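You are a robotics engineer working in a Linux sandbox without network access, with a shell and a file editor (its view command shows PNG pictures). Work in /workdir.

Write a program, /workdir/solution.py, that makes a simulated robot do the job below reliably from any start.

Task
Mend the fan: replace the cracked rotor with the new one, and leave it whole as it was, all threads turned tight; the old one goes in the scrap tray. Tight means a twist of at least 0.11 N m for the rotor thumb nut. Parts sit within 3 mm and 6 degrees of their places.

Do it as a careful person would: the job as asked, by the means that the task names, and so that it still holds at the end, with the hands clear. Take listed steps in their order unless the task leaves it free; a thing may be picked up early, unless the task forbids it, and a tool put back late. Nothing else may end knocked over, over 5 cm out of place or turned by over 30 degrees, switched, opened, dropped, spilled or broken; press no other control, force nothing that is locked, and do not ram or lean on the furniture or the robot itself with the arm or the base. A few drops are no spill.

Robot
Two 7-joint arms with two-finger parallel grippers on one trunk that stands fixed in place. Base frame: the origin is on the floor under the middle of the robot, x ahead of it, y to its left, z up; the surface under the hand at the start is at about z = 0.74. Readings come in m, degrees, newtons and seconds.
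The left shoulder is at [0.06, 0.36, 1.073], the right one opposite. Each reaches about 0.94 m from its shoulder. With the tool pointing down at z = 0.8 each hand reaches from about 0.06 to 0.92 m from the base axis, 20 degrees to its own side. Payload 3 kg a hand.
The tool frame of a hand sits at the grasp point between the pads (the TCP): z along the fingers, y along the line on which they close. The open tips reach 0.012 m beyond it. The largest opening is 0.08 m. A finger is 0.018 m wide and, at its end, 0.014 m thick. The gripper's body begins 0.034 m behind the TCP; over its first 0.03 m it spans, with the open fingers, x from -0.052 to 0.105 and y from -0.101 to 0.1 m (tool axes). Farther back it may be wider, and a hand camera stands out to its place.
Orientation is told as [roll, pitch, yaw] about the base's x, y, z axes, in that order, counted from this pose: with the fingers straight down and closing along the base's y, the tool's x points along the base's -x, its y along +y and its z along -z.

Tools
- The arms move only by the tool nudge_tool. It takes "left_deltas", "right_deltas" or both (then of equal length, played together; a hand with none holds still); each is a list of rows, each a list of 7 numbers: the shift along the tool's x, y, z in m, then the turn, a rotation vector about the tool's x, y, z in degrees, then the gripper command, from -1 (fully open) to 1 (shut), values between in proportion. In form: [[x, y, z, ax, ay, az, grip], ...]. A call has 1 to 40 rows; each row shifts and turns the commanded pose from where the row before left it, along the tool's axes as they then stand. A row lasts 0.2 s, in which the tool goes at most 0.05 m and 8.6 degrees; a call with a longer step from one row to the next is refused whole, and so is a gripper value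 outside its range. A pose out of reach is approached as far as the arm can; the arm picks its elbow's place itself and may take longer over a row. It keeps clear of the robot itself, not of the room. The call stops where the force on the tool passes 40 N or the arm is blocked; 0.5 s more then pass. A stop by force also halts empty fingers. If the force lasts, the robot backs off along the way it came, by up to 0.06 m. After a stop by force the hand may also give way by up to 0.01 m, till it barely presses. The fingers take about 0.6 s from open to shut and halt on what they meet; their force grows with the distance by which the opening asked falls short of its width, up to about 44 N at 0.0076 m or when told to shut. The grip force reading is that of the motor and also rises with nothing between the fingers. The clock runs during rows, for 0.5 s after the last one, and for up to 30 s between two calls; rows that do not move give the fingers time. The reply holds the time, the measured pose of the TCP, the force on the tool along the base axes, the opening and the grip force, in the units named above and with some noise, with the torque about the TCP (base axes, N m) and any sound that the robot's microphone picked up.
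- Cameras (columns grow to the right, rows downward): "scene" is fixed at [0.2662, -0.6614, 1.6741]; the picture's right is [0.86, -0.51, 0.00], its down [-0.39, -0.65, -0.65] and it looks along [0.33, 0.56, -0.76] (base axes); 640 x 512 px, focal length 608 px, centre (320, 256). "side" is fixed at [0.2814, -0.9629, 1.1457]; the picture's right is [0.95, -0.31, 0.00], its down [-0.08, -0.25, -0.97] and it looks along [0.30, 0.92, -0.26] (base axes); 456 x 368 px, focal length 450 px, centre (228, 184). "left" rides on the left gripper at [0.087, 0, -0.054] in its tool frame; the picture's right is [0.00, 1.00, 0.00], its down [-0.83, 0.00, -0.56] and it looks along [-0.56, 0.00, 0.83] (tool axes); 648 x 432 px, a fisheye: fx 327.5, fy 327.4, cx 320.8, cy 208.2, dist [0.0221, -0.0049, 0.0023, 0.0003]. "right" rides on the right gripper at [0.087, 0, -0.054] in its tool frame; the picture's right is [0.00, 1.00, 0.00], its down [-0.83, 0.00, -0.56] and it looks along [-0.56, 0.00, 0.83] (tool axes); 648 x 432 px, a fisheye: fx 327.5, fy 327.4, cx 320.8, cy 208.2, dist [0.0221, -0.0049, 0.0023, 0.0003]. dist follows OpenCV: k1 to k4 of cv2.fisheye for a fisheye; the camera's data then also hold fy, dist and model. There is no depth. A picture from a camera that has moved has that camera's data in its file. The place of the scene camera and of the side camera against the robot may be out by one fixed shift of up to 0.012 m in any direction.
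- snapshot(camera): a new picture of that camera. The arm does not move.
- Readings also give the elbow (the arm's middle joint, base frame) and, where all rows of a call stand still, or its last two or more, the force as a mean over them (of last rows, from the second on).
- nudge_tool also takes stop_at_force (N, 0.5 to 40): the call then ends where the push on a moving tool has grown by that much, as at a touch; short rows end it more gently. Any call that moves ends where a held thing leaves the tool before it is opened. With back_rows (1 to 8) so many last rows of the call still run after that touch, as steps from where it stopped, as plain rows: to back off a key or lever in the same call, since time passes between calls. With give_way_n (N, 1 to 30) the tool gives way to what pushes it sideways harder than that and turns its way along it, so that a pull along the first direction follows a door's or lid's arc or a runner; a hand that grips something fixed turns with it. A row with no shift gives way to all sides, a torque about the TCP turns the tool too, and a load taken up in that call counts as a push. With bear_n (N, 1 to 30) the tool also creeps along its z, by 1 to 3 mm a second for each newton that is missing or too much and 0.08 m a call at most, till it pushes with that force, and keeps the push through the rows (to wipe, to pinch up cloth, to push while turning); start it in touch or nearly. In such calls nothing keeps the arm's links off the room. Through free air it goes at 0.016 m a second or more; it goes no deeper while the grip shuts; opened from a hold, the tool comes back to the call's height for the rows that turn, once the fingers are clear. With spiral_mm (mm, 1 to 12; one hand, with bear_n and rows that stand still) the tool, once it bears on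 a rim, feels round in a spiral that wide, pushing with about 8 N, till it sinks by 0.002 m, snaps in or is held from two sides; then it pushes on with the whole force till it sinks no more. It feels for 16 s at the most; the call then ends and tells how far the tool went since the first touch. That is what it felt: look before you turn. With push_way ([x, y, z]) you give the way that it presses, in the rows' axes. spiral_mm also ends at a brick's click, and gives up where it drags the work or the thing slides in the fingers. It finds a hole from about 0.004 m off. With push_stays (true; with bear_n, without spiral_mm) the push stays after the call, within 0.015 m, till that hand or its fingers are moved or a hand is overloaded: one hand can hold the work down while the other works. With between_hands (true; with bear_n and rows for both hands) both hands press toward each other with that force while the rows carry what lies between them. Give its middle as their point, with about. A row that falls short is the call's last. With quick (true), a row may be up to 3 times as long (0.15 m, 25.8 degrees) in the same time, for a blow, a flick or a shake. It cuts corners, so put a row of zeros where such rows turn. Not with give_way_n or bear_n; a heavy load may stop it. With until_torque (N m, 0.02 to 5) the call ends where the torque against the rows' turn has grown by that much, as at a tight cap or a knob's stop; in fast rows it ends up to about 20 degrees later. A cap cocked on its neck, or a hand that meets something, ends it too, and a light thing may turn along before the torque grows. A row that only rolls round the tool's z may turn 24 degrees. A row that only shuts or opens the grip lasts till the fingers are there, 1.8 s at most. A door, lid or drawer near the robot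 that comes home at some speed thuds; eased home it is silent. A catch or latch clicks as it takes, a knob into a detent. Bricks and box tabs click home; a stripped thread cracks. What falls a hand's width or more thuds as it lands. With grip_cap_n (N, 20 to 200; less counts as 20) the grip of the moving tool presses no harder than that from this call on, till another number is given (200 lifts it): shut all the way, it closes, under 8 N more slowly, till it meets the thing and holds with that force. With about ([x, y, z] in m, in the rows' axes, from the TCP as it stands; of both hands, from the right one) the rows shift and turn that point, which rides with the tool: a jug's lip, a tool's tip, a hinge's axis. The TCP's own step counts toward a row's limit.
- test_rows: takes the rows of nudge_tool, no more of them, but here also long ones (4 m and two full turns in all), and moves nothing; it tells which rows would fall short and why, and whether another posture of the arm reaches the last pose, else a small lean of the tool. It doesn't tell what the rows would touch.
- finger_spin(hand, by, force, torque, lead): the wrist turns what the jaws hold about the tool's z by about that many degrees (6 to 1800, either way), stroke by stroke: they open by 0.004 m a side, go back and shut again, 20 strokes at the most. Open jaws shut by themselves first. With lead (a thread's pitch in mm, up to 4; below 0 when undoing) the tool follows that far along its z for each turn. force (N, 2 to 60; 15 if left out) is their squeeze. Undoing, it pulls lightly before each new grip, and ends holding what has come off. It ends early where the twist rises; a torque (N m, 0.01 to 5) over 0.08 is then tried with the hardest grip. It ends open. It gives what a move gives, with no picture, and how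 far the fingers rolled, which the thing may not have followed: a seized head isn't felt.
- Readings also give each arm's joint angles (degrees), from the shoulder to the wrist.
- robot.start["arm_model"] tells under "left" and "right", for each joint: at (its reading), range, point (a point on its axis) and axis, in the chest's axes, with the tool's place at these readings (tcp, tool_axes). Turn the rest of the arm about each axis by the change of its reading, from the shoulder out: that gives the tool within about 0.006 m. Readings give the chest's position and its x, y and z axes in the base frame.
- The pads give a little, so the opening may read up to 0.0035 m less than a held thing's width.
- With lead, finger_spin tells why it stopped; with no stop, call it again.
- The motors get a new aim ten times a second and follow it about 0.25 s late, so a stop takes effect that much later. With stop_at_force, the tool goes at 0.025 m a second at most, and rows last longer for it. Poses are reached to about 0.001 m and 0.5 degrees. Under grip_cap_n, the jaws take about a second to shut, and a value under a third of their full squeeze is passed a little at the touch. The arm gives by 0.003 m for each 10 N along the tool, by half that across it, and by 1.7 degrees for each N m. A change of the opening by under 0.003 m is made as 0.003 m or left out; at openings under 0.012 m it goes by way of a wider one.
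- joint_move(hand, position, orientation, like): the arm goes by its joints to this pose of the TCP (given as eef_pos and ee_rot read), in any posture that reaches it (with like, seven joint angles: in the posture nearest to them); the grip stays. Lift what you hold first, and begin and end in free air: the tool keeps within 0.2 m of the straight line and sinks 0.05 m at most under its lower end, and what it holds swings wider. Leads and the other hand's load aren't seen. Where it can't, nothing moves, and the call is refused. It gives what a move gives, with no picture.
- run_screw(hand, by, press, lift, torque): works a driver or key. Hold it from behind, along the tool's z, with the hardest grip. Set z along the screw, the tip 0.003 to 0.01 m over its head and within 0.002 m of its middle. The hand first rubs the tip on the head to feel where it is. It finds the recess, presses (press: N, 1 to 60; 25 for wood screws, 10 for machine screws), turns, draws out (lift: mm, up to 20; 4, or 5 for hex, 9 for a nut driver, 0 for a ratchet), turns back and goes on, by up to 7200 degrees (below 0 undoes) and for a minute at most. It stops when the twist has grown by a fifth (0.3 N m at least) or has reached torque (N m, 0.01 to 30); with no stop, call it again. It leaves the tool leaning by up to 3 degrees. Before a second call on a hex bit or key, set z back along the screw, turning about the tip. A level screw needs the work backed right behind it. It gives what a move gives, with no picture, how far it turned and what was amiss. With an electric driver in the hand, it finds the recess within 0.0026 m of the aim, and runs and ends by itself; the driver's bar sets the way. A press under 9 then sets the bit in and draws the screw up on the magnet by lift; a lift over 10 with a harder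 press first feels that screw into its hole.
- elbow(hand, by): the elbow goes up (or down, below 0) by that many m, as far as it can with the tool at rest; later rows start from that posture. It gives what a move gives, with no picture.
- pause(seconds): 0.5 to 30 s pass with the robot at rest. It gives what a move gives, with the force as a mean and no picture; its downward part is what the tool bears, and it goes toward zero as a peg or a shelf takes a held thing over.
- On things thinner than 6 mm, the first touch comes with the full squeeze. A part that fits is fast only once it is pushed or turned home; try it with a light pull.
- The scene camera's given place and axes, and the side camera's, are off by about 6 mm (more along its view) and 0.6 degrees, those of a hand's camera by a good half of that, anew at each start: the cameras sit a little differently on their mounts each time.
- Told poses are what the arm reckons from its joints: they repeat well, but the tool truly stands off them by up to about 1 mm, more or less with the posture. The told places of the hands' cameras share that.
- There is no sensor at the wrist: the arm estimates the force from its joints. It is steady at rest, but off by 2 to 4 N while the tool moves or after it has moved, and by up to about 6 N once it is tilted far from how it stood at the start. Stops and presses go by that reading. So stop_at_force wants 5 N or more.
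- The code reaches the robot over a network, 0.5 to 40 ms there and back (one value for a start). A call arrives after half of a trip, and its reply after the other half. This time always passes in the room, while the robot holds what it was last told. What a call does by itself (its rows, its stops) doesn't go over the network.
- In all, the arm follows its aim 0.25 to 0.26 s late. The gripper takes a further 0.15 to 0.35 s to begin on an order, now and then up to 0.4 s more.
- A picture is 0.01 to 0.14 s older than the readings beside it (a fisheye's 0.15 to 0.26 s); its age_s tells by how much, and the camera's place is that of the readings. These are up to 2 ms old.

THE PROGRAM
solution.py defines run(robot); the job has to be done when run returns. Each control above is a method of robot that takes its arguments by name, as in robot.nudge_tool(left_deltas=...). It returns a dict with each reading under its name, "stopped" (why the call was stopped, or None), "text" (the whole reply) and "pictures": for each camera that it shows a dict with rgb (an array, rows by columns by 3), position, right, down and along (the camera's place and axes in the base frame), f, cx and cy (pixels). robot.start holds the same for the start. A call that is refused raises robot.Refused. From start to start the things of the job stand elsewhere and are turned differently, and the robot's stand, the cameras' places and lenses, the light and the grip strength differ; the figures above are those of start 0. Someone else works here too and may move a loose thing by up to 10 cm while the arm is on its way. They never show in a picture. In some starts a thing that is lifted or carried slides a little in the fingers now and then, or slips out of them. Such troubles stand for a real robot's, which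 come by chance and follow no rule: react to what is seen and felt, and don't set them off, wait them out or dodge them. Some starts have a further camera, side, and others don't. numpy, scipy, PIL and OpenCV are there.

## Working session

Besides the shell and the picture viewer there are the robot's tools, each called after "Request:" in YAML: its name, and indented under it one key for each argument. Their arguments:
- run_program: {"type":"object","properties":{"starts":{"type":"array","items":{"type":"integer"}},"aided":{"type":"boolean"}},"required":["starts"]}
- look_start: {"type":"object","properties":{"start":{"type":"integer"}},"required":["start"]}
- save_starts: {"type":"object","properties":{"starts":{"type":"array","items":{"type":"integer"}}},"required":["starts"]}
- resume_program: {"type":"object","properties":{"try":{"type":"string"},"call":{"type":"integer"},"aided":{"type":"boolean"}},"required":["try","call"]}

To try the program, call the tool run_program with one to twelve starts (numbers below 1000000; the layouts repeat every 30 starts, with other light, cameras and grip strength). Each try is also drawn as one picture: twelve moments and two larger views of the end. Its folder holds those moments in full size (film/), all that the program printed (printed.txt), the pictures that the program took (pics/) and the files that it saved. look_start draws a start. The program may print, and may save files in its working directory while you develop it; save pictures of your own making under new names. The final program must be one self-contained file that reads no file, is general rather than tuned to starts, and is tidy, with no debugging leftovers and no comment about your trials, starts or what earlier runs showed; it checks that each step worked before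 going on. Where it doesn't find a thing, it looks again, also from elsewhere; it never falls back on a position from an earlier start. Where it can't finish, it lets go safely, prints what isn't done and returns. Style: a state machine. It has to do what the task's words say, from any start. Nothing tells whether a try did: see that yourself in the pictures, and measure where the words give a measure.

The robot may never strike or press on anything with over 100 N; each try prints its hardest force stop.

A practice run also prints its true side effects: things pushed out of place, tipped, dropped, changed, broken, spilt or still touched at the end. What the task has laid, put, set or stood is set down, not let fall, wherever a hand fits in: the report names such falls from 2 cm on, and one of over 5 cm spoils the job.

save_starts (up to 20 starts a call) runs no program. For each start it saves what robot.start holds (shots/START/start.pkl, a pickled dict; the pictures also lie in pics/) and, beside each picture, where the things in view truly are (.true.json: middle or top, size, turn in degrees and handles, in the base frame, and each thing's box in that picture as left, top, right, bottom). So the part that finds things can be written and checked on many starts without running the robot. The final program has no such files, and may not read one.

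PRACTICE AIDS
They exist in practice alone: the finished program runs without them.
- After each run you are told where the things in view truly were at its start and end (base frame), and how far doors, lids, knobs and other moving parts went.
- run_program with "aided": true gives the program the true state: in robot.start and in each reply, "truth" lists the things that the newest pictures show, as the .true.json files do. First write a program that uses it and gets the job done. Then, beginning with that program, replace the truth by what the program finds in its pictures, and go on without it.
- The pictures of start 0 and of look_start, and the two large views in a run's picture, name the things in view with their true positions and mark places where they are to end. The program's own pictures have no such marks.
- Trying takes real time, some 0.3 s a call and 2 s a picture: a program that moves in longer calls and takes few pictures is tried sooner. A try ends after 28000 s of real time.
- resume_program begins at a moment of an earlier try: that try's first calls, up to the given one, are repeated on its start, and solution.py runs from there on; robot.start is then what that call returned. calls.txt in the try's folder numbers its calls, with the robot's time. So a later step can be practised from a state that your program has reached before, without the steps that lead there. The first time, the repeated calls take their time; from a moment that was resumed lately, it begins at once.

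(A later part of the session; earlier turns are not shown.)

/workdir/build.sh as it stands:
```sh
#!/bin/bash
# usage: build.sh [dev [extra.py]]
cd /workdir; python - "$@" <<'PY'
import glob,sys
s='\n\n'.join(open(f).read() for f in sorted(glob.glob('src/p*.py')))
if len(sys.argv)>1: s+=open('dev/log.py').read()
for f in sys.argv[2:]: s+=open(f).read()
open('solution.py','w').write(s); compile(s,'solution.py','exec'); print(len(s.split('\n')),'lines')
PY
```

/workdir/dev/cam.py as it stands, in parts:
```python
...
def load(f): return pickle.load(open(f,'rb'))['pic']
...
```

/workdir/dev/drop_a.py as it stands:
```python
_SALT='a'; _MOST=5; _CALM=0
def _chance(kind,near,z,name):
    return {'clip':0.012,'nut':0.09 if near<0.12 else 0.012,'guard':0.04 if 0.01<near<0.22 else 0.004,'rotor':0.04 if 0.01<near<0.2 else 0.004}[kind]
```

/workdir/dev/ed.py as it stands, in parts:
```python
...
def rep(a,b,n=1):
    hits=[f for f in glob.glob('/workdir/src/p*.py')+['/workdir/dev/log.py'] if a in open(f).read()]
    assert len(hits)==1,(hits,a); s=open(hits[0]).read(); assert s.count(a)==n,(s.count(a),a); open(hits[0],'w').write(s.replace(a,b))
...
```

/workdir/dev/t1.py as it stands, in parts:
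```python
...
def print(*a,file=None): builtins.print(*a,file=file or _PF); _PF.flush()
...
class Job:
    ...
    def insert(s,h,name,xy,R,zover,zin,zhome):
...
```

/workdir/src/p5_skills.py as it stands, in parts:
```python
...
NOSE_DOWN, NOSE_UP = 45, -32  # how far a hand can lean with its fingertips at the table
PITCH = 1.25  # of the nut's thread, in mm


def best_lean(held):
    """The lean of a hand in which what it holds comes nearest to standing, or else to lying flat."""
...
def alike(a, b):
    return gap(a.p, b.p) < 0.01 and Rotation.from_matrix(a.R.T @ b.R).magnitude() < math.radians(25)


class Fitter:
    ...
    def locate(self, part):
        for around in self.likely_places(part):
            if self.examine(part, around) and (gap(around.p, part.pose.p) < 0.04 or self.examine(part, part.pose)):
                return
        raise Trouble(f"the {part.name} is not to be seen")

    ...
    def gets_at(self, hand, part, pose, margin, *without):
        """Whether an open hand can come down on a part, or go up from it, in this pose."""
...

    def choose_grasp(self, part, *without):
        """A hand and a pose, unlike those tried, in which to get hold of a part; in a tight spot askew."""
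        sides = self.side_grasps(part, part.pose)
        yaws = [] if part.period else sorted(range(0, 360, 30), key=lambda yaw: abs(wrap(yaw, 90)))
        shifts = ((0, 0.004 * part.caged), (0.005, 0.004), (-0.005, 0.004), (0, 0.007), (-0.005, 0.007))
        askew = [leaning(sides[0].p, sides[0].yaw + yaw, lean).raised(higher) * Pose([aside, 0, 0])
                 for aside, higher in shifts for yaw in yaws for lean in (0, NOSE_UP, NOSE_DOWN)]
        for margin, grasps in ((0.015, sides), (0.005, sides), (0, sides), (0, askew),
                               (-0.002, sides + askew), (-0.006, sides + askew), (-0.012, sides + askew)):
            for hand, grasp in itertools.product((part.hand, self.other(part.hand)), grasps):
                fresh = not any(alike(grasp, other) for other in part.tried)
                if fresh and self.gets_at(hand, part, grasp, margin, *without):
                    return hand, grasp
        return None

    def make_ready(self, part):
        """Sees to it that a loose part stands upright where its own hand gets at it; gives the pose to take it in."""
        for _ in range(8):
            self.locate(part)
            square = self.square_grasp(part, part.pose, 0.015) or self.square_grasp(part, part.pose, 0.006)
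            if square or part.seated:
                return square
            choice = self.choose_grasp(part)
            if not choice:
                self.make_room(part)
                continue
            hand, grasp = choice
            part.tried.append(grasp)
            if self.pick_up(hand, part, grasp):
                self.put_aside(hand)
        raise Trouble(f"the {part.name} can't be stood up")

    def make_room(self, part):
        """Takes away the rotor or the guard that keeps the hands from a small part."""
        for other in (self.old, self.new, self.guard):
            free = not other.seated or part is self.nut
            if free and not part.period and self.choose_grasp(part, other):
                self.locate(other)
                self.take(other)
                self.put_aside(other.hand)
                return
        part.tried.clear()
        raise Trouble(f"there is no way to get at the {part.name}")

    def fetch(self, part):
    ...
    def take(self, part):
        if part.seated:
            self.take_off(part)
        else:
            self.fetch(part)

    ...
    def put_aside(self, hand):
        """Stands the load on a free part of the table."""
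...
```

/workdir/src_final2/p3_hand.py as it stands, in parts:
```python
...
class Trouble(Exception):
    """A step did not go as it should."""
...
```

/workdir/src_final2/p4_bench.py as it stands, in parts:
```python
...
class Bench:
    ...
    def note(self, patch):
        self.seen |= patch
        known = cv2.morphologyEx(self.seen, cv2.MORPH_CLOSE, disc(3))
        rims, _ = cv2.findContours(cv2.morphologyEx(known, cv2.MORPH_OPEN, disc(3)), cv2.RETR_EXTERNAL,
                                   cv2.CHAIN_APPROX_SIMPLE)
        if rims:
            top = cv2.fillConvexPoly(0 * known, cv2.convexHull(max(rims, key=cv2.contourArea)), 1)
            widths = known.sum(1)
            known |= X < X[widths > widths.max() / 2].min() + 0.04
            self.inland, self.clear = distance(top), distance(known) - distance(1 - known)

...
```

```bash
cd /workdir && sed -n 600,700p runs/043_start6/log.txt | cut -c1-210; echo ......; sed -n 1035,1060p runs/043_start6/log.txt | cut -c1-230
```

```text
>   t 542.3 l [0.5105, 0.1011, 0.9373] [-0.4, 0.4, 69.4] F [0.1, 0.7, -0.3] Mz -0.18 w 0.0273 j7 99.5
#  put_aside left [call 247 t 542.3]
#   choose_place -> (0.5800 0.5700 0.7560 y69.4 t0.0)   pic56
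> 248 nudge left_=(1, [0.0001, -0.0001, -0.0088, 0.0, 0.0, 0.0], 1.0) 
>   t 543.9 l [0.5103, 0.1011, 0.9463] [-0.4, 0.4, 69.4] F [-0.9, 0.4, -0.7] Mz -0.24 w 0.0273 j7 99.4
> 249 nudge left_=(4, [-0.1159, 0.0249, -0.0009, -0.1, -0.1, -0.0003], -0.18) 
>   t 545.2 l [0.5272, 0.2182, 0.946] [-0.5, 0.5, 69.3] F [-0.1, -1.6, -0.9] Mz -0.15 w 0.0473 j7 85.4
> 250 nudge left_=(1, [0.0, 0.0, 0.0, 0.0, 0.0, 0.0], 1.0) 
>   t 546.8 l [0.5279, 0.2182, 0.946] [-0.4, 0.4, 69.3] F [0.1, -0.8, -0.3] Mz -0.13 w 0.0 j7 85.5
# DROP thumb nut at r 0.06 z 0.95 -> [0.525, 0.165, 0.863] r 0.07 tilt 39
#  put_aside TROUBLE the left hand has lost its hold 
# remove TROUBLE the left hand has lost its hold 
#undo_nut TROUBLE the left hand has lost its hold 
#recover [call 251 t 548.8]
> 252 pause secon=0.5 
> 253 nudge left_=(1, [0.0, 0.0, 0.0, 0.0, 0.0, 0.0], -0.25) 
>   t 551.0 l [0.5279, 0.2182, 0.9459] [-0.4, 0.4, 69.3] F [-0.2, -0.6, -0.3] Mz -0.12 w 0.0496 j7 85.5
> 254 nudge left_=(4, [0.0003, -0.0003, -0.05, 0.0, 0.0, 0.0], -0.25) 
>   t 552.3 l [0.5276, 0.2184, 0.9963] [-0.4, 0.4, 69.3] F [-0.9, 1.1, -1.5] Mz -0.13 w 0.0496 j7 85.6
# make_ready thumb nut [call 254 t 552.3]
#  locate thumb nut [call 254 t 552.3]
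#   examine thumb nut (0.5279 0.2182 0.8830 y69.3 t0.0) [call 254 t 552.3]
> 255 nudge left_=(2, [0.05, -0.0003, 0.0146, -0.4, -0.4, -0.0014], -0.25) 
>   t 553.3 l [0.5105, 0.1708, 0.9811] [0.0, -0.2, 69.4] F [0.9, 1.4, 0.9] Mz -0.23 w 0.0496 j7 92.2
> 256 nudge left_=(2, [0.0, 0.0, 0.0, 0.0, 0.0, 0.0], -0.25) 
>   t 554.3 l [0.5105, 0.1705, 0.9812] [0.0, -0.1, 69.3] F [1.1, 1.9, 0.9] Mz -0.15 w 0.0496 j7 92.0
> 257 snaps camer=left pic57
> 258 nudge left_=(8, [-0.0035, 0.0485, -0.0008, 0.0524, 0.0999, 59.9972], -0.25) 
>   t 556.5 l [0.4789, 0.2102, 0.982] [-0.1, 0.3, 9.5] F [0.7, -1.1, -0.6] Mz -0.17 w 0.0496 j7 29.1
> 259 nudge left_=(2, [0.0, 0.0, 0.0, 0.0, 0.0, 0.0], -0.25) 
>   t 557.5 l [0.479, 0.2102, 0.982] [0.0, 0.3, 9.8] F [0.6, -0.9, -0.4] Mz -0.18 w 0.0496 j7 29.3
> 260 snaps camer=left pic58
> 261 nudge left_=(27, [-0.0037, 0.0504, -0.0001, -0.5511, -0.2995, 210.4962], -0.25) 
>   t 563.6 l [0.5746, 0.1995, 0.9828] [-0.1, 0.3, 158.7] F [-1.4, 0.6, 0.0] Mz -0.12 w 0.0496 j7 -184.3
> 262 nudge left_=(2, [0.0, 0.0, 0.0, 0.0, 0.0, 0.0], -0.25) 
>   t 564.6 l [0.5743, 0.1995, 0.9826] [-0.1, 0.3, 158.9] F [-1.9, 0.4, 0.4] Mz -0.15 w 0.0496 j7 -184.0
> 263 snaps camer=left pic59
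#   examine -> True (0.5193 0.1649 0.8549 y74.1 t37.9) err 0.4 -1.0 11.9 truetilt 39 sup 0.81 pic59
#   examine thumb nut (0.5193 0.1649 0.8549 y74.1 t37.9) [call 263 t 564.6]
> 264 nudge left_=(31, [-0.0231, -0.0367, 0.0004, 0.5421, -0.5135, -245.2212], -0.25) 
>   t 574.2 l [0.4903, 0.1301, 0.9823] [0.2, 0.2, 44.2] F [0.5, 0.8, 0.4] Mz -0.25 w 0.0496 j7 72.0
> 265 nudge left_=(2, [0.0, 0.0, 0.0, 0.0, 0.0, 0.0], -0.25) 
>   t 575.1 l [0.4897, 0.1299, 0.9824] [0.2, 0.3, 44.2] F [1.0, 0.6, -0.1] Mz -0.21 w 0.0496 j7 72.0
> 266 snaps camer=left pic60
> 267 nudge left_=(8, [-0.0028, 0.0471, 0.0005, 0.0424, -0.4044, 60.0764], -0.25) 
>   t 577.5 l [0.4778, 0.1776, 0.9821] [0.2, -0.3, -16.0] F [0.7, 0.1, 0.7] Mz 0.0 w 0.0496 j7 9.4
> 268 nudge left_=(2, [0.0, 0.0, 0.0, 0.0, 0.0, 0.0], -0.25) 
>   t 578.4 l [0.4778, 0.1774, 0.9821] [0.3, -0.3, -15.9] F [0.4, 0.0, 0.4] Mz -0.01 w 0.0496 j7 9.5
> 269 snaps camer=left pic61
> 270 nudge left_=(23, [-0.0042, 0.0632, 0.0004, 0.7707, -0.1716, 179.9764], -0.25) 
>   t 583.8 l [0.5732, 0.1507, 0.9819] [0.2, -0.1, 163.8] F [-0.7, 1.0, 0.0] Mz -0.06 w 0.0496 j7 -175.2
> 271 nudge left_=(2, [0.0, 0.0, 0.0, 0.0, 0.0, 0.0], -0.25) 
>   t 584.7 l [0.5732, 0.1505, 0.982] [0.2, 0.0, 164.0] F [-0.5, 1.1, 0.2] Mz -0.08 w 0.0496 j7 -174.9
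> 272 snaps camer=left pic62
#   examine -> True (0.5188 0.1650 0.8549 y73.9 t40.4) err 0.2 -1.0 11.9 truetilt 39 sup 0.78 pic62
#  square_grasp thumb nut -> None   pic62
#  square_grasp thumb nut -> None   pic62
#  choose_grasp thumb nut -> [left (0.5271 0.1637 0.8655 y171.7 t0.0)]   pic62
#  pick_up left thumb nut (0.5271 0.1637 0.8655 y171.7 t0.0) [call 272 t 584.7]
#   grasp left thumb nut (0.5271 0.1637 0.8655 y171.7 t0.0) [call 272 t 584.7]
#    straddle left thumb nut (0.5271 0.1637 0.8655 y171.7 t0.0) [call 272 t 584.7]
> 273 nudge left_=(3, [-0.0479, -0.0023, 0.0515, 0.2, 0.0134, -7.6501], 0.0) 
>   t 600.1 l [0.5268, 0.1641, 0.9311] [-0.3, 0.4, 171.5] F [-0.1, -0.3, 0.7] Mz -0.07 w 0.0396 j7 -166.0
> 274 nudge left_=(1, [0.0002, 0.0004, 0.0206, -0.2995, -0.4004, -0.1491], 0.0) 
>   t 600.9 l [0.5268, 0.1639, 0.9101] [0.0, -0.4, 171.5] F [-0.2, 0.9, 1.4] Mz -0.09 w 0.0396 j7 -167.1
> 275 nudge left_=(2, [0.0, 0.0, 0.0, 0.0, 0.0, 0.0], 0.0) 
>   t 601.8 l [0.5268, 0.1639, 0.9102] [0.0, -0.4, 171.5] F [-0.4, 1.1, 1.1] Mz -0.09 w 0.0396 j7 -167.1
> 276 snaps camer=left pic63
#     confirm thumb nut -> True (0.5187 0.1655 0.8549 y74.1 t40.4) err 0.1 -0.4 11.9 truetilt 39 sup 0.37 pic63
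> 277 nudge left_=(12, [0.0003, -0.0004, 0.0447, -0.001, 0.4, -0.2797], 0.0) stop_=6 
>   t 603.6 l [0.5269, 0.164, 0.8953] [0.0, -0.4, 172.0] F [-0.2, 1.3, 0.5] Mz -0.14 w 0.0396 j7 -167.8
! 277 stopped in row 6 (left hand): the force on the tool changed by as much as was asked; the commanded pose now lies on the row's line, as far along as the tool got
> 278 nudge left_=(8, [0.0002, -0.0003, 0.0298, 0.0008, 0.4, 0.2202], 0.0) stop_=6 
>   t 604.6 l [0.527, 0.1638, 0.8953] [-0.1, -0.4, 172.0] F [-0.2, 1.1, 0.1] Mz -0.16 w 0.0396 j7 -167.6
! 278 stopped in row 2 (left hand): the force on the tool changed by as much as was asked; the commanded pose now lies on the row's line, as far along as the tool got
> 279 nudge left_=(2, [0.0, 0.0, -0.0152, -0.0988, 0.4003, 0.3495], 0.0) 
>   t 605.5 l [0.527, 0.1639, 0.9098] [0.1, 0.1, 171.5] F [0.2, 1.7, -1.6] Mz -0.14 w 0.0396 j7 -167.7
#    straddle -> False  sup 0.37 pic63
#   grasp -> False  sup 0.37 pic63
#  pick_up -> False  sup 0.37 pic63
#  locate thumb nut [call 279 t 605.5]
#   examine thumb nut (0.5187 0.1655 0.8549 y74.1 t40.4) [call 279 t 605.5]
> 280 nudge left_=(1, [0.0, 0.0, -0.02, -0.0, 0.0, -0.0], 0.0) 
>   t 606.6 l [0.5271, 0.164, 0.9301] [0.1, 0.1, 171.5] F [-1.1, 1.3, -0.9] Mz -0.2 w 0.0396 j7 -167.0
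> 281 nudge left_=(30, [-0.0106, -0.0199, -0.0519, 0.3028, 0.1031, -232.5635], 0.0) 
>   t 613.2 l [0.4892, 0.1299, 0.981] [0.1, -0.1, 44.2] F [0.6, 2.4, -0.4] Mz -0.2 w 0.0396 j7 72.9
> 282 nudge left_=(2, [0.0, 0.0, 0.0, 0.0, 0.0, 0.0], 0.0) 
>   t 614.1 l [0.4892, 0.1299, 0.981] [0.1, -0.1, 43.9] F [0.8, 2.3, -0.2] Mz -0.2 w 0.0396 j7 72.6
> 283 snaps camer=left pic64
> 284 nudge left_=(8, [-0.003, 0.0476, -0.0009, 0.1521, 0.0476, 59.8364], 0.0) 
>   t 616.4 l [0.4767, 0.1786, 0.9817] [-0.5, -0.3, -16.1] F [-0.3, -0.9, 0.5] Mz -0.3 w 0.0396 j7 9.5
> 285 nudge left_=(2, [0.0, 0.0, 0.0, 0.0, 0.0, 0.0], 0.0) 
>   t 617.3 l [0.4768, 0.1785, 0.9817] [-0.5, -0.2, -15.8] F [0.0, -0.4, 0.6] Mz -0.29 w 0.0396 j7 9.8
> 286 snaps camer=left pic65
> 287 nudge left_=(23, [-0.0045, 0.0637, -0.0005, -0.1848, 0.9857, 180.1329], 0.0) 
>   t 622.7 l [0.5734, 0.1506, 0.9813] [-0.3, 0.0, 164.0] F [0.4, 0.5, 1.4] Mz -0.19 w 0.0396 j7 -175.1
> 288 nudge left_=(2, [0.0, 0.0, 0.0, 0.0, 0.0, 0.0], 0.0) 
>   t 623.6 l [0.5731, 0.1507, 0.9815] [-0.3, 0.2, 164.1] F [0.2, 0.6, 1.0] Mz -0.15 w 0.0396 j7 -175.1
> 289 snaps camer=left pic66
#   examine -> True (0.5191 0.1654 0.8543 y62.6 t40.1) err 0.5 -0.7 11.3 truetilt 39 sup 0.79 pic66
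#  square_grasp thumb nut -> None   pic66
......
#  choose_grasp thumb nut -> [left (0.5282 0.1655 0.8695 y-99.1 t45.0)]   pic94
#  pick_up left thumb nut (0.5282 0.1655 0.8695 y-99.1 t45.0) [call 416 t 871.6]
#   grasp left thumb nut (0.5282 0.1655 0.8695 y-99.1 t45.0) [call 416 t 871.6]
#    straddle left thumb nut (0.5282 0.1655 0.8695 y-99.1 t45.0) [call 416 t 871.6]
> 417 nudge left_=(6, [-0.1062, 0.0016, 0.0231, -1.3077, 45.0049, 2.6207], 0.0) 
>   t 884.1 l [0.522, 0.1201, 0.924] [0.4, 45.2, -98.6] F [-0.7, 0.5, -2.8] Mz -0.45 w 0.0396 j7 -35.3
> 418 nudge left_=(1, [-0.0061, -0.0011, 0.0073, 0.0502, -0.2012, 0.3479], 0.0) 
>   t 884.8 l [0.5208, 0.1224, 0.9144] [-0.5, 44.8, -99.3] F [-1.6, -0.8, -2.1] Mz -0.37 w 0.0396 j7 -35.3
> 419 nudge left_=(2, [0.0, 0.0, 0.0, 0.0, 0.0, 0.0], 0.0) 
>   t 885.8 l [0.5209, 0.1221, 0.9147] [-0.5, 44.8, -99.3] F [-1.3, -0.3, -2.4] Mz -0.43 w 0.0396 j7 -35.4
> 420 snaps camer=left pic95
#     confirm thumb nut -> True (0.5198 0.1673 0.8550 y8.7 t41.4) err 0.3 0.0 13.0 truetilt 40 sup 0.73 pic95
> 421 nudge left_=(16, [-0.0006, 0.0, 0.0632, -1.4242, 0.2041, 0.9265], 0.0) stop_=6 
>   t 888.5 l [0.5245, 0.1437, 0.8925] [0.2, 44.6, -99.9] F [-0.2, -0.7, -0.9] Mz -0.2 w 0.0396 j7 -34.4
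! 421 stopped in row 10 (left hand): the force on the tool changed by as much as was asked; the commanded pose now lies on the row's line, as far along as the tool got
> 422 nudge left_=(9, [-0.0004, -0.0003, 0.032, -0.2998, 0.3991, 0.504], 0.0) stop_=6 
>   t 889.5 l [0.5247, 0.1438, 0.8926] [0.0, 44.6, -100.1] F [-0.5, -0.9, -1.6] Mz -0.05 w 0.0396 j7 -34.6
! 422 stopped in row 3 (left hand): the force on the tool changed by as much as was asked; the commanded pose now lies on the row's line, as far along as the tool got
> 423 nudge left_=(3, [-0.0009, 0.0003, -0.0318, 0.7089, 0.4, -0.7139], 0.0) 
>   t 890.7 l [0.5206, 0.1206, 0.9137] [0.3, 45.4, -99.0] F [-1.5, 1.5, -3.8] Mz -0.31 w 0.0396 j7 -34.6
#    straddle -> False  sup 0.73 pic95
#   grasp -> False  sup 0.73 pic95
#  pick_up -> False  sup 0.73 pic95
#  locate thumb nut [call 423 t 890.7]
#   examine thumb nut (0.5198 0.1673 0.8550 y8.7 t41.4) [call 423 t 890.7]
> 424 nudge left_=(1, [0.0142, 0.0001, -0.014, 0.0, 0.0, 0.0], 0.0) 
```

```bash
cd /workdir && sed -n 1374,1502p runs/043_start6/log.txt | cut -c1-190 | grep -v "snaps" | tail -50
```

```text
> 580 nudge left_=(2, [0.0, 0.0, 0.0, 0.0, 0.0, 0.0], 0.0) 
>   t 1189.8 l [0.5108, 0.2807, 1.061] [0.0, 0.1, -159.9] F [-1.3, 1.9, -0.4] Mz -0.06 w 0.0396 j7 -145.4
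#   anywhere thumb nut -> [[(0.4902 0.1126 0.7400 y0.0 t0.0) 0.3500]]  sup 0.35 pic135
#   examine thumb nut (0.4902 0.1126 0.7400 y0.0 t0.0) [call 581 t 1189.8]
#   examine -> False (0.5211 0.1681 0.8541 y-14.3 t19.9) err -1.6 -0.5 6.1 truetilt 18  pic135
> 582 nudge left_=(17, [0.1067, 0.0644, 0.0011, 0.1134, -0.0999, -129.8999], 0.0) 
>   t 1194.5 l [0.6106, 0.4, 1.0588] [-0.2, 0.1, -30.1] F [-3.2, -0.6, 0.2] Mz -0.11 w 0.0396 j7 -34.8
> 583 nudge left_=(2, [0.0, 0.0, 0.0, 0.0, 0.0, 0.0], 0.0) 
>   t 1195.5 l [0.6109, 0.4, 1.0586] [-0.1, 0.1, -30.4] F [-2.6, -0.7, 0.4] Mz -0.16 w 0.0396 j7 -35.0
#   anywhere thumb nut -> []  sup 0.20 pic136
> 585 nudge left_=(8, [0.1572, 0.1381, -0.0014, -0.0734, -0.1265, -30.3999], 0.0) 
>   t 1197.8 l [0.4989, 0.5801, 1.0593] [-0.3, -0.4, 0.4] F [-0.3, -2.2, 0.4] Mz -0.13 w 0.0396 j7 -22.4
> 586 nudge right=(10, [0.0891, 0.2599, -0.0004, 0.0002, -0.2, -0.1], -0.61) 
>   t 1200.5 r [0.4104, -0.1196, 1.0602] [0.0, 0.1, -0.1] F [-0.9, -1.2, -2.1] Mz -0.19 w 0.0643 j7 23.9
> 587 nudge right=(2, [0.0, 0.0, 0.0, 0.0, 0.0, 0.0], -0.61) 
>   t 1201.5 r [0.4104, -0.1197, 1.0602] [0.0, 0.1, -0.1] F [-0.8, -1.2, -2.1] Mz -0.18 w 0.0643 j7 23.9
#   anywhere thumb nut -> [[(0.5985 0.2938 0.7400 y-0.0 t0.0) 0.3333]]  sup 0.33 pic137
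#   examine thumb nut (0.5985 0.2938 0.7400 y-0.0 t0.0) [call 588 t 1201.5]
> 589 nudge right=(10, [-0.0898, -0.2599, 0.0001, 0.0001, -0.1, -0.1], -0.61) 
>   t 1204.2 r [0.5009, -0.3798, 1.0606] [0.1, -0.1, 0.1] F [-1.2, -0.8, 0.1] Mz -0.12 w 0.0643 j7 -4.9
> 590 nudge left_=(11, [-0.168, -0.1737, 0.1915, 0.0107, 0.505, 60.318], 0.0) 
>   t 1207.0 l [0.5724, 0.3373, 0.868] [-0.1, 0.4, -60.0] F [0.4, 0.3, 1.1] Mz -0.23 w 0.0396 j7 -62.0
> 591 nudge left_=(2, [0.0, 0.0, 0.0, 0.0, 0.0, 0.0], 0.0) 
>   t 1208.0 l [0.5725, 0.3371, 0.8681] [-0.1, 0.3, -60.0] F [-0.1, 0.2, 0.7] Mz -0.14 w 0.0396 j7 -62.1
> 593 nudge left_=(8, [-0.0032, 0.0486, -0.001, -0.257, -0.2472, 60.0193], 0.0) 
>   t 1210.4 l [0.6235, 0.3371, 0.8687] [-0.1, 0.0, -120.0] F [0.2, 0.1, 0.9] Mz -0.09 w 0.0396 j7 -119.5
> 594 nudge left_=(2, [0.0, 0.0, 0.0, 0.0, 0.0, 0.0], 0.0) 
>   t 1211.3 l [0.6235, 0.3372, 0.8688] [0.0, 0.0, -119.9] F [0.5, 0.1, 1.0] Mz -0.07 w 0.0396 j7 -119.4
> 596 nudge left_=(8, [-0.0032, 0.0477, -0.0002, 0.0, 0.0, 60.1194], 0.0) 
>   t 1213.5 l [0.6483, 0.2936, 0.8698] [0.3, -0.2, 179.5] F [-1.0, 1.4, -0.1] Mz -0.08 w 0.0396 j7 -171.7
> 597 nudge left_=(2, [0.0, 0.0, 0.0, 0.0, 0.0, 0.0], 0.0) 
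>   t 1214.5 l [0.6484, 0.2936, 0.8696] [0.3, -0.2, 179.8] F [-1.1, 1.2, 0.2] Mz -0.07 w 0.0396 j7 -171.6
#   examine -> False (0.5211 0.1681 0.8541 y-14.3 t19.9) err -1.6 -0.5 6.1 truetilt 18 sup 0.16 pic140
> 599 nudge left_=(23, [0.1751, -0.1065, -0.1912, -0.015, 0.6714, -180.1983], 0.0) 
>   t 1222.4 l [0.4993, 0.58, 1.0598] [0.3, -0.1, 0.1] F [-0.4, -0.6, 0.1] Mz -0.17 w 0.0396 j7 -24.3
> 600 nudge right=(12, [0.0137, 0.0119, 0.0002, -0.1571, 0.1997, -89.9998], -0.61) 
>   t 1225.3 r [0.481, -0.3792, 1.0603] [0.0, -0.2, 90.2] F [0.0, -2.5, -1.2] Mz -0.23 w 0.0643 j7 -91.8
> 601 nudge right=(2, [0.0, 0.0, 0.0, 0.0, 0.0, 0.0], -0.61) 
>   t 1226.3 r [0.4807, -0.3797, 1.0602] [0.0, -0.2, 90.0] F [-0.1, -2.6, -1.4] Mz -0.19 w 0.0643 j7 -91.6
#   anywhere thumb nut -> [[(-0.2103 0.0871 0.7400 y0.0 t0.0) 0.2667] [(-0.2179 0.2172 0.7400 y-0.0 t0.0) 0.3333]]  sup 0.33 pic141
#   examine thumb nut (-0.2103 0.0871 0.7400 y0.0 t0.0) [call 602 t 1226.3]
> 603 nudge right=(12, [-0.0115, -0.0131, 0.0002, 0.1571, 0.1997, 89.9998], -0.61) 
>   t 1229.5 r [0.4999, -0.38, 1.0597] [-0.2, 0.3, 0.0] F [-1.0, -1.7, -0.8] Mz -0.27 w 0.0643 j7 -4.6
> 604 nudge left_=(38, [-0.1733, 0.0064, 0.0404, 0.9853, -0.2242, 300.0899], 0.0) 
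>   t 1236.3 l [0.2234, 0.379, 1.0466] [0.0, -0.3, -113.1] F [-1.0, 0.3, -0.3] Mz -0.15 w 0.0396 j7 -161.0
! 604 left hand out of reach, approached as far as the arm can: row 15 (row 15: joint 2, 4 at its end (1 is at the shoulder); short by 0.017 m and 5.0 degrees)
#   examine TROUBLE the left hand fell short 
#  locate TROUBLE the left hand fell short 
# make_ready TROUBLE the left hand fell short 
#recover TROUBLE the left hand fell short 
```

```bash
cd /workdir && cat dev/ed.py && python - <<'PY'
import sys; sys.path.insert(0,'/workdir/dev')
from ed import *
rep('''    def choose_grasp(self, part, *without):
        """A hand and a pose, unlike those tried, in which to get hold of a part; in a tight spot askew."""
''','''    def choose_grasp(self, part, margins, *without):
        """A hand and a pose, unlike those tried, in which to get hold of a part; in a tight spot askew."""
''',1)
rep('''        for margin, grasps in ((0.015, sides), (0.005, sides), (0, sides), (0, askew),
                               (-0.002, sides + askew), (-0.006, sides + askew), (-0.012, sides + askew)):
            for hand, grasp in itertools.product((part.hand, self.other(part.hand)), grasps):
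                fresh = not any(alike(grasp, other) for other in part.tried)
                if fresh and self.gets_at(hand, part, grasp, margin, *without):
                    return hand, grasp
        return None
''','''        for margin in margins:
            for grasps in [sides] + [askew] * (margin <= 0):
                for hand, grasp in itertools.product((part.hand, self.other(part.hand)), grasps):
                    fresh = not any(alike(grasp, other) for other in part.tried)
                    if fresh and self.gets_at(hand, part, grasp, margin, *without):
                        return hand, grasp
        return None
''',1)
rep('''            choice = self.choose_grasp(part)
            if not choice:
                self.make_room(part)
                continue
            hand, grasp = choice
''','''            choice = self.choose_grasp(part, ROOMY)
            if not choice and self.make_room(part):
                continue
            choice = choice or self.choose_grasp(part, TIGHT)
            if not choice:
                part.tried.clear()
                raise Trouble(f"there is no way to get at the {part.name}")
            hand, grasp = choice
''',1)
rep('''        """Takes away the rotor or the guard that keeps the hands from a small part."""
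        for other in (self.old, self.new, self.guard):
            free = not other.seated or part is self.nut
            if free and not part.period and self.choose_grasp(part, other):
                self.locate(other)
                self.take(other)
                self.put_aside(other.hand)
                return
        part.tried.clear()
        raise Trouble(f"there is no way to get at the {part.name}")
''','''        """Takes away the rotor or the guard that keeps the hands from a small part, and tells whether one did."""
        for other in (self.old, self.new, self.guard):
            free = not other.seated or part is self.nut
            if free and not part.period and self.choose_grasp(part, ROOMY, other):
                self.locate(other)
                self.take(other)
                self.put_aside(other.hand)
                return True
        return False
''',1)
rep('''PITCH = 1.25  # of the nut's thread, in mm
''','''PITCH = 1.25  # of the nut's thread, in mm
ROOMY = (0.015, 0.005, 0, -0.002)  # margins between a hand and the things round the part that it comes for
TIGHT = (-0.006, -0.012)  # margins with which it may have to feel its way in
''',1)
rep('''            widths = known.sum(1)
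''','''            top[[0, -1]] = top[:, [0, -1]] = 0
            widths = known.sum(1)
''',1)
PY
python - <<'PY'
import json,glob
# where is the table's near edge, as told by the truth?
import pickle
for f in sorted(glob.glob('/workdir/shots/*/pics/*scene*.true.json'))[:3]:
    d=json.load(open(f)); print(f,[ (t['name']) for t in (d if isinstance(d,list) else d.get('things',d))][:14])
PY
```

```text
import glob
def rep(a,b,n=1):
    hits=[f for f in glob.glob('/workdir/src/p*.py')+['/workdir/dev/log.py'] if a in open(f).read()]
    assert len(hits)==1,(hits,a); s=open(hits[0]).read(); assert s.count(a)==n,(s.count(a),a); open(hits[0],'w').write(s.replace(a,b))
def cut(first,until,b):
    """replaces from `first` up to (not including) `until`; until=None: to the end of the file"""
    hits=[f for f in glob.glob('/workdir/src/p*.py') if first in open(f).read()]
    assert len(hits)==1,(hits,first); s=open(hits[0]).read(); assert s.count(first)==1,first; i=s.index(first); j=len(s) if until is None else s.index(until,i+1)
    open(hits[0],'w').write(s[:i]+b+s[j:])
/workdir/shots/0/pics/000_scene.true.json ['new rotor', 'fan guard', 'rotor thumb nut', 'guard clip', 'guard clip', 'cracked rotor', 'tfan scrap', 'table fan']
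/workdir/shots/1/pics/000_scene.true.json ['new rotor', 'fan guard', 'rotor thumb nut', 'guard clip', 'guard clip', 'cracked rotor', 'tfan scrap', 'table fan', 'scrap tray']
/workdir/shots/10/pics/000_scene.true.json ['new rotor', 'fan guard', 'rotor thumb nut', 'guard clip', 'guard clip', 'cracked rotor', 'tfan scrap', 'leaflet', 'scrap tray', 'table fan']
```

```bash
cd /workdir && ./build.sh dev dev/drop.py dev/drop_a.py && cat dev/drop_b.py dev/sum.py
```

```text
1851 lines
_SALT='b'; _MOST=2; _CALM=0
_KIND=[]
def _kind():
    if not _KIND:
        job=_DROP['job']; r=_random.Random(repr(job.hands[0].posture)); _KIND.append(r.choice(['clip','clip','clip','nut','rotor','rotor','rotor','guard'])); _bi.print('KIND',_KIND[0])
    return _KIND[0]
def _chance(kind,near,z,name):
    if kind!=_kind(): return 0
    lo,hi,p={'clip':(0.12,0.15,0.6),'nut':(0.095,0.125,0.7),'rotor':(0.15,0.19,0.7),'guard':(0.17,0.22,0.6)}[kind]
    return p if lo<near<hi and _DROP['n']<1 and (kind!='clip' or near>0.125) else 0
"""usage: sum.py runs...  -> short summary of dev logs"""
import sys,re
for run in sys.argv[1:]:
    L=open(run+'/log.txt').read().split('\n'); out=[]; last=''
    for l in L:
        if 'TROUBLE' in l:
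            m=l.split('TROUBLE')[1].split(' sup')[0].strip()
            if m!=last: out.append(l.lstrip('# ')[:130])
            last=m
        elif l.startswith('>'): last=''
        elif l.startswith('!') and re.search(r'leant|thud|crack|left the tool|blocked|its limit|passed',l): out.append(l[:130])
        elif re.search(r'(confirm|examine|grasp|aim|set_down|straddle).*-> False|nearby.*-> None',l): out.append(l.lstrip('# ')[:110])
        elif l.startswith(('Traceback','  File','Key','Type','Value','Attr','Index')): out.append(l[:150])
    print('==',run,open(run+'/printed.txt').read().strip().split('\n')[-2:]); print('\n'.join('   '+o for o in out[:25]))
```

Request:
run_program:
  starts: [6,10,18,24]
  aided: true

```text
start 6: the program ran to its end; ended at 1253 s after 687 calls; force stops 0; side effects: none; picture: runs/044_start6/film.png
truly, at the start (base frame, m): new rotor middle [0.659, 0.387, 0.757], turned -171.0 degrees; fan guard middle [0.51, 0.1, 0.912], turned -90.0 degrees; rotor thumb nut middle [0.51, 0.1, 0.904], turned -90.0 degrees; guard clip middle [0.51, 0.218, 0.897], turned -90.0 degrees; guard clip middle [0.51, -0.018, 0.897], turned -90.0 degrees; cracked rotor middle [0.51, 0.094, 0.877], turned -90.0 degrees; tfan scrap top [0.461, -0.164, 0.744], turned -81.0 degrees; leaflet middle [0.814, -0.173, 0.873], turned -94.0 degrees; table fan middle [0.51, 0.1, 0.823], turned -90.0 degrees; scrap tray middle [0.461, -0.164, 0.751], turned -81.0 degrees
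truly, at the end (base frame, m): new rotor middle [0.509, 0.106, 0.877], turned 149.0 degrees; fan guard middle [0.515, 0.103, 0.912], turned -92.0 degrees; rotor thumb nut middle [0.515, 0.102, 0.904], turned 55.0 degrees; guard clip middle [0.518, 0.22, 0.897], turned -88.0 degrees; guard clip middle [0.511, -0.016, 0.897], turned -93.0 degrees; cracked rotor middle [0.462, -0.171, 0.761], turned -90.0 degrees; tfan scrap top [0.461, -0.164, 0.744], turned -81.0 degrees; scrap tray middle [0.461, -0.164, 0.751], turned -81.0 degrees; leaflet middle [0.814, -0.173, 0.873], turned -94.0 degrees
DROP guard at r 0.14 z 0.99 -> [0.495, 0.294, 0.844] r 0.19 tilt 39
Trouble trying to lift the guard off: the left hand has lost its hold.
DROP guard at r 0.48 z 0.97 -> [0.471, 0.602, 0.769] r 0.50 tilt 0
Trouble trying to put things in order: the left hand has lost its hold.
DROP thumb nut at r 0.04 z 0.95 -> [0.511, 0.149, 0.863] r 0.05 tilt 2
Trouble trying to undo the thumb nut: the left hand has lost its hold.
The fan is mended.
calls 687 pics 159 t 1252.8 cpu 117

start 10: the program ran to its end; ended at 1738 s after 949 calls; force stops 0; side effects: none; picture: runs/044_start10/film.png
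truly, at the start (base frame, m): new rotor middle [0.687, 0.239, 0.757], turned 107.0 degrees; fan guard middle [0.46, 0.05, 0.912], turned -90.0 degrees; rotor thumb nut middle [0.46, 0.05, 0.904], turned -90.0 degrees; guard clip middle [0.46, 0.168, 0.897], turned -90.0 degrees; guard clip middle [0.46, -0.068, 0.897], turned -90.0 degrees; cracked rotor middle [0.46, 0.044, 0.877], turned -90.0 degrees; tfan scrap top [0.483, -0.287, 0.744], turned -111.0 degrees; leaflet middle [0.779, -0.185, 0.873], turned -99.0 degrees; scrap tray middle [0.483, -0.287, 0.751], turned -111.0 degrees; table fan middle [0.46, 0.05, 0.823], turned -90.0 degrees
truly, at the end (base frame, m): new rotor middle [0.44, 0.069, 0.877], turned 129.0 degrees; fan guard middle [0.444, 0.064, 0.912], turned -111.0 degrees; rotor thumb nut middle [0.443, 0.064, 0.904], turned 17.0 degrees; guard clip middle [0.486, 0.174, 0.897], turned -128.0 degrees; guard clip middle [0.401, -0.046, 0.897], turned -112.0 degrees; cracked rotor middle [0.478, -0.284, 0.761], turned 150.0 degrees; tfan scrap top [0.483, -0.287, 0.744], turned -111.0 degrees; scrap tray middle [0.483, -0.287, 0.751], turned -111.0 degrees
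DROP guard at r 0.09 z 0.99 -> [0.473, 0.211, 0.849] r 0.16 tilt 42
Trouble trying to lift the guard off: the left hand has lost its hold.
DROP guard at r 0.20 z 0.89 -> [0.479, 0.225, 0.846] r 0.18 tilt 41
Trouble trying to put things in order: the left hand has lost its hold.
Trouble trying to put things in order: the left hand has lost its hold.
DROP thumb nut at r 0.00 z 0.93 -> [0.443, 0.064, 0.912] r 0.00 tilt 0
Trouble trying to undo the thumb nut: the left hand has lost its hold.
DROP thumb nut at r 0.00 z 0.93 -> [0.443, 0.064, 0.912] r 0.00 tilt 0
Trouble trying to undo the thumb nut: the left hand has lost its hold.
DROP cracked rotor at r 0.09 z 0.97 -> [0.45, -0.007, 0.892] r 0.07 tilt 18
Trouble trying to lay the cracked rotor in the scrap tray: the right hand has lost its hold.
Trouble trying to push the clips on: the left hand has lost its hold.
The fan is mended.
calls 949 pics 227 t 1738.0 cpu 198

start 18: the program ran to its end; ended at 1574 s after 823 calls; force stops 0; side effects: none; picture: runs/044_start18/film.png
truly, at the start (base frame, m): new rotor middle [0.506, 0.291, 0.757], turned -92.0 degrees; fan guard middle [0.46, 0.0, 0.912], turned -90.0 degrees; rotor thumb nut middle [0.46, 0.0, 0.904], turned -90.0 degrees; guard clip middle [0.46, 0.118, 0.897], turned -90.0 degrees; guard clip middle [0.46, -0.118, 0.897], turned -90.0 degrees; cracked rotor middle [0.46, -0.006, 0.877], turned -90.0 degrees; tfan scrap top [0.448, -0.331, 0.744], turned -94.0 degrees; scrap tray middle [0.448, -0.331, 0.751], turned -94.0 degrees; table fan middle [0.46, 0.0, 0.823], turned -90.0 degrees; leaflet middle [0.801, -0.308, 0.873], turned -88.0 degrees
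truly, at the end (base frame, m): new rotor middle [0.461, -0.006, 0.877], turned -94.0 degrees; fan guard middle [0.461, 0.0, 0.912], turned -94.0 degrees; rotor thumb nut middle [0.462, 0.0, 0.904], turned -172.0 degrees; guard clip middle [0.47, 0.118, 0.897], turned -96.0 degrees; guard clip middle [0.453, -0.117, 0.897], turned -96.0 degrees; cracked rotor middle [0.442, -0.332, 0.761], turned 150.0 degrees; tfan scrap top [0.448, -0.335, 0.744], turned -95.0 degrees; scrap tray middle [0.448, -0.335, 0.751], turned -95.0 degrees; leaflet middle [0.801, -0.308, 0.873], turned -88.0 degrees
DROP thumb nut at r 0.00 z 0.95 -> [0.461, 0.0, 0.912] r 0.00 tilt 0
Trouble trying to undo the thumb nut: the left hand has lost its hold.
DROP thumb nut at r 0.00 z 0.93 -> [0.46, 0.0, 0.912] r 0.00 tilt 0
Trouble trying to undo the thumb nut: the left hand has lost its hold.
DROP thumb nut at r 0.03 z 0.95 -> [0.462, 0.045, 0.863] r 0.04 tilt 2
Trouble trying to undo the thumb nut: the left hand has lost its hold.
DROP cracked rotor at r 0.18 z 0.96 -> [0.558, -0.151, 0.757] r 0.18 tilt 0
Trouble trying to put things in order: the right hand has lost its hold.
DROP thumb nut at r 0.05 z 0.91 -> [0.447, 0.033, 0.863] r 0.04 tilt 1
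Trouble trying to put things in order: the left hand has lost its hold.
The fan is mended.
calls 823 pics 190 t 1574.1 cpu 156

start 24: the program ran to its end; ended at 1600 s after 892 calls; force stops 0; side effects: none; picture: runs/044_start24/film.png
truly, at the start (base frame, m): new rotor middle [0.451, 0.254, 0.757], turned -78.0 degrees; fan guard middle [0.51, 0.0, 0.912], turned -90.0 degrees; rotor thumb nut middle [0.51, 0.0, 0.904], turned -90.0 degrees; guard clip middle [0.51, 0.118, 0.897], turned -90.0 degrees; guard clip middle [0.51, -0.118, 0.897], turned -90.0 degrees; cracked rotor middle [0.51, -0.006, 0.877], turned -90.0 degrees; tfan scrap top [0.498, -0.304, 0.744], turned -73.0 degrees; table fan middle [0.51, 0.0, 0.823], turned -90.0 degrees; scrap tray middle [0.498, -0.304, 0.751], turned -73.0 degrees
truly, at the end (base frame, m): new rotor middle [0.509, -0.005, 0.877], turned -97.0 degrees; fan guard middle [0.51, 0.002, 0.912], turned -96.0 degrees; rotor thumb nut middle [0.51, 0.002, 0.904], turned 104.0 degrees; guard clip middle [0.521, 0.119, 0.897], turned -98.0 degrees; guard clip middle [0.498, -0.115, 0.897], turned -3.0 degrees; cracked rotor middle [0.493, -0.301, 0.761], turned 150.0 degrees; tfan scrap top [0.498, -0.304, 0.744], turned -73.0 degrees; scrap tray middle [0.498, -0.304, 0.751], turned -73.0 degrees; leaflet middle [0.813, -0.397, 0.873], turned -84.0 degrees
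DROP thumb nut at r 0.00 z 0.95 -> [0.511, 0.0, 0.912] r 0.00 tilt 0
Trouble trying to undo the thumb nut: the left hand has lost its hold.
DROP thumb nut at r 0.03 z 0.95 -> [0.508, 0.048, 0.863] r 0.05 tilt 2
Trouble trying to undo the thumb nut: the left hand has lost its hold.
DROP thumb nut at r 0.05 z 0.90 -> [0.487, 0.049, 0.864] r 0.06 tilt 33
Trouble trying to put things in order: the left hand has lost its hold.
DROP right clip at r 0.35 z 0.89 -> [0.548, -0.343, 0.754] r 0.35 tilt 0
Trouble trying to push the clips on: the right hand has lost its hold.
Trouble trying to check the work: the cracked rotor is no longer in the tray.
The fan is mended.
calls 892 pics 211 t 1600.2 cpu 177
```

```bash
cd /workdir && n=$(grep -n "no longer in the tray" runs/044_start24/log.txt | head -1 | cut -d: -f1); sed -n "$((n-40)),$((n+60))p" runs/044_start24/log.txt | grep "^#" | cut -c1-170
```

```text
#   sits left clip -> True (-0.0002 -0.0003 -0.0005 y0.0 t0.0)  pic194
#  check_seat left clip -> None (0.5219 0.1196 0.8870 y-96.1 t0.0) err 0.9 0.6 0.0 sup 0.87 pic194
#check [call 830 t 1510.4]
# see_fan left [call 830 t 1510.4]
#  nearby fan ->  (0.5102 0.0023 0.8830 y-5.7 t0.0) err 0.2 0.3 0.0 y0.3 sup 0.46 pic195
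# see_fan -> view  sup 0.46 pic195
#  sits guard -> True (0.0007 0.0002 0.0000 y1.3 t0.1)  pic195
# check_seat guard -> None (0.5102 0.0023 0.8830 y-5.7 t0.0) err 0.2 0.3 0.0 y0.3 sup 0.38 pic195
#  sits right clip -> True (-0.0000 0.0003 -0.0005 y0.0 t0.0)  pic195
# check_seat right clip -> None (0.4985 -0.1151 0.8870 y84.3 t0.0) err 0.5 -0.1 0.0 sup 0.97 pic195
#  sits left clip -> True (-0.0001 -0.0001 -0.0002 y0.0 t0.0)  pic195
# check_seat left clip -> None (0.5219 0.1198 0.8870 y-95.7 t0.0) err 0.9 0.8 0.0 sup 1.00 pic195
# rotor_is_scrapped [call 834 t 1519.1]
#  locate scrap tray [call 834 t 1519.1]
#   examine scrap tray (0.4963 -0.3059 0.7400 y16.7 t0.0) [call 834 t 1519.1]
#    nearby scrap tray ->  (0.4961 -0.3054 0.7400 y16.7 t0.0) err -1.9 -1.4 0.0 y-0.3 sup 0.56 pic196
#   examine -> True (0.4961 -0.3054 0.7400 y16.7 t0.0) err -1.9 -1.4 0.0 y-0.3 sup 0.56 pic196
#  nearby cracked rotor -> None  sup 0.00 pic197
# rotor_is_scrapped -> False  sup 0.56 pic197
#check TROUBLE the cracked rotor is no longer in the tray 
#recover [call 840 t 1528.5]
#scrap_rotor [call 842 t 1530.9]
# locate scrap tray [call 842 t 1530.9]
#  examine scrap tray (0.4961 -0.3054 0.7400 y16.7 t0.0) [call 842 t 1530.9]
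#   nearby scrap tray ->  (0.4960 -0.3051 0.7400 y16.7 t0.0) err -2.0 -1.1 0.0 y-0.3 sup 0.68 pic198
#  examine -> True (0.4960 -0.3051 0.7400 y16.7 t0.0) err -2.0 -1.1 0.0 y-0.3 sup 0.68 pic198
# fetch cracked rotor [call 845 t 1532.8]
#  make_ready cracked rotor [call 845 t 1532.8]
#   locate cracked rotor [call 845 t 1532.8]
#    examine cracked rotor (0.6013 -0.5302 0.7400 y90.1 t0.3) [call 845 t 1532.8]
#    examine -> True (0.6011 -0.5305 0.7400 y90.1 t0.0) err -0.1 -0.1 0.0 y0.1 sup 0.63 pic201
#   square_grasp cracked rotor -> (0.6011 -0.5305 0.7755 y90.1 t0.0)   pic201
#  make_ready -> (0.6011 -0.5305 0.7755 y90.1 t0.0)  sup 0.63 pic201
#  pick_up right cracked rotor (0.6011 -0.5305 0.7755 y90.1 t0.0) [call 855 t 1544.9]
#   grasp right cracked rotor (0.6011 -0.5305 0.7755 y90.1 t0.0) [call 855 t 1544.9]
#    straddle right cracked rotor (0.6011 -0.5305 0.7755 y90.1 t0.0) [call 855 t 1544.9]
#     confirm cracked rotor -> True (0.6009 -0.5301 0.7400 y90.1 t0.0) err -0.3 0.3 0.0 y0.1 sup 0.51 pic202
#     confirm cracked rotor -> True (0.6013 -0.5303 0.7400 y90.0 t0.0) err 0.1 0.1 0.0 y-0.0 sup 0.37 pic203
#    straddle -> True  sup 0.51 pic203
#    confirm cracked rotor -> True (0.6021 -0.5302 0.7400 y90.1 t0.0) err 0.9 0.1 0.0 y0.1 sup 0.38 pic204
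```

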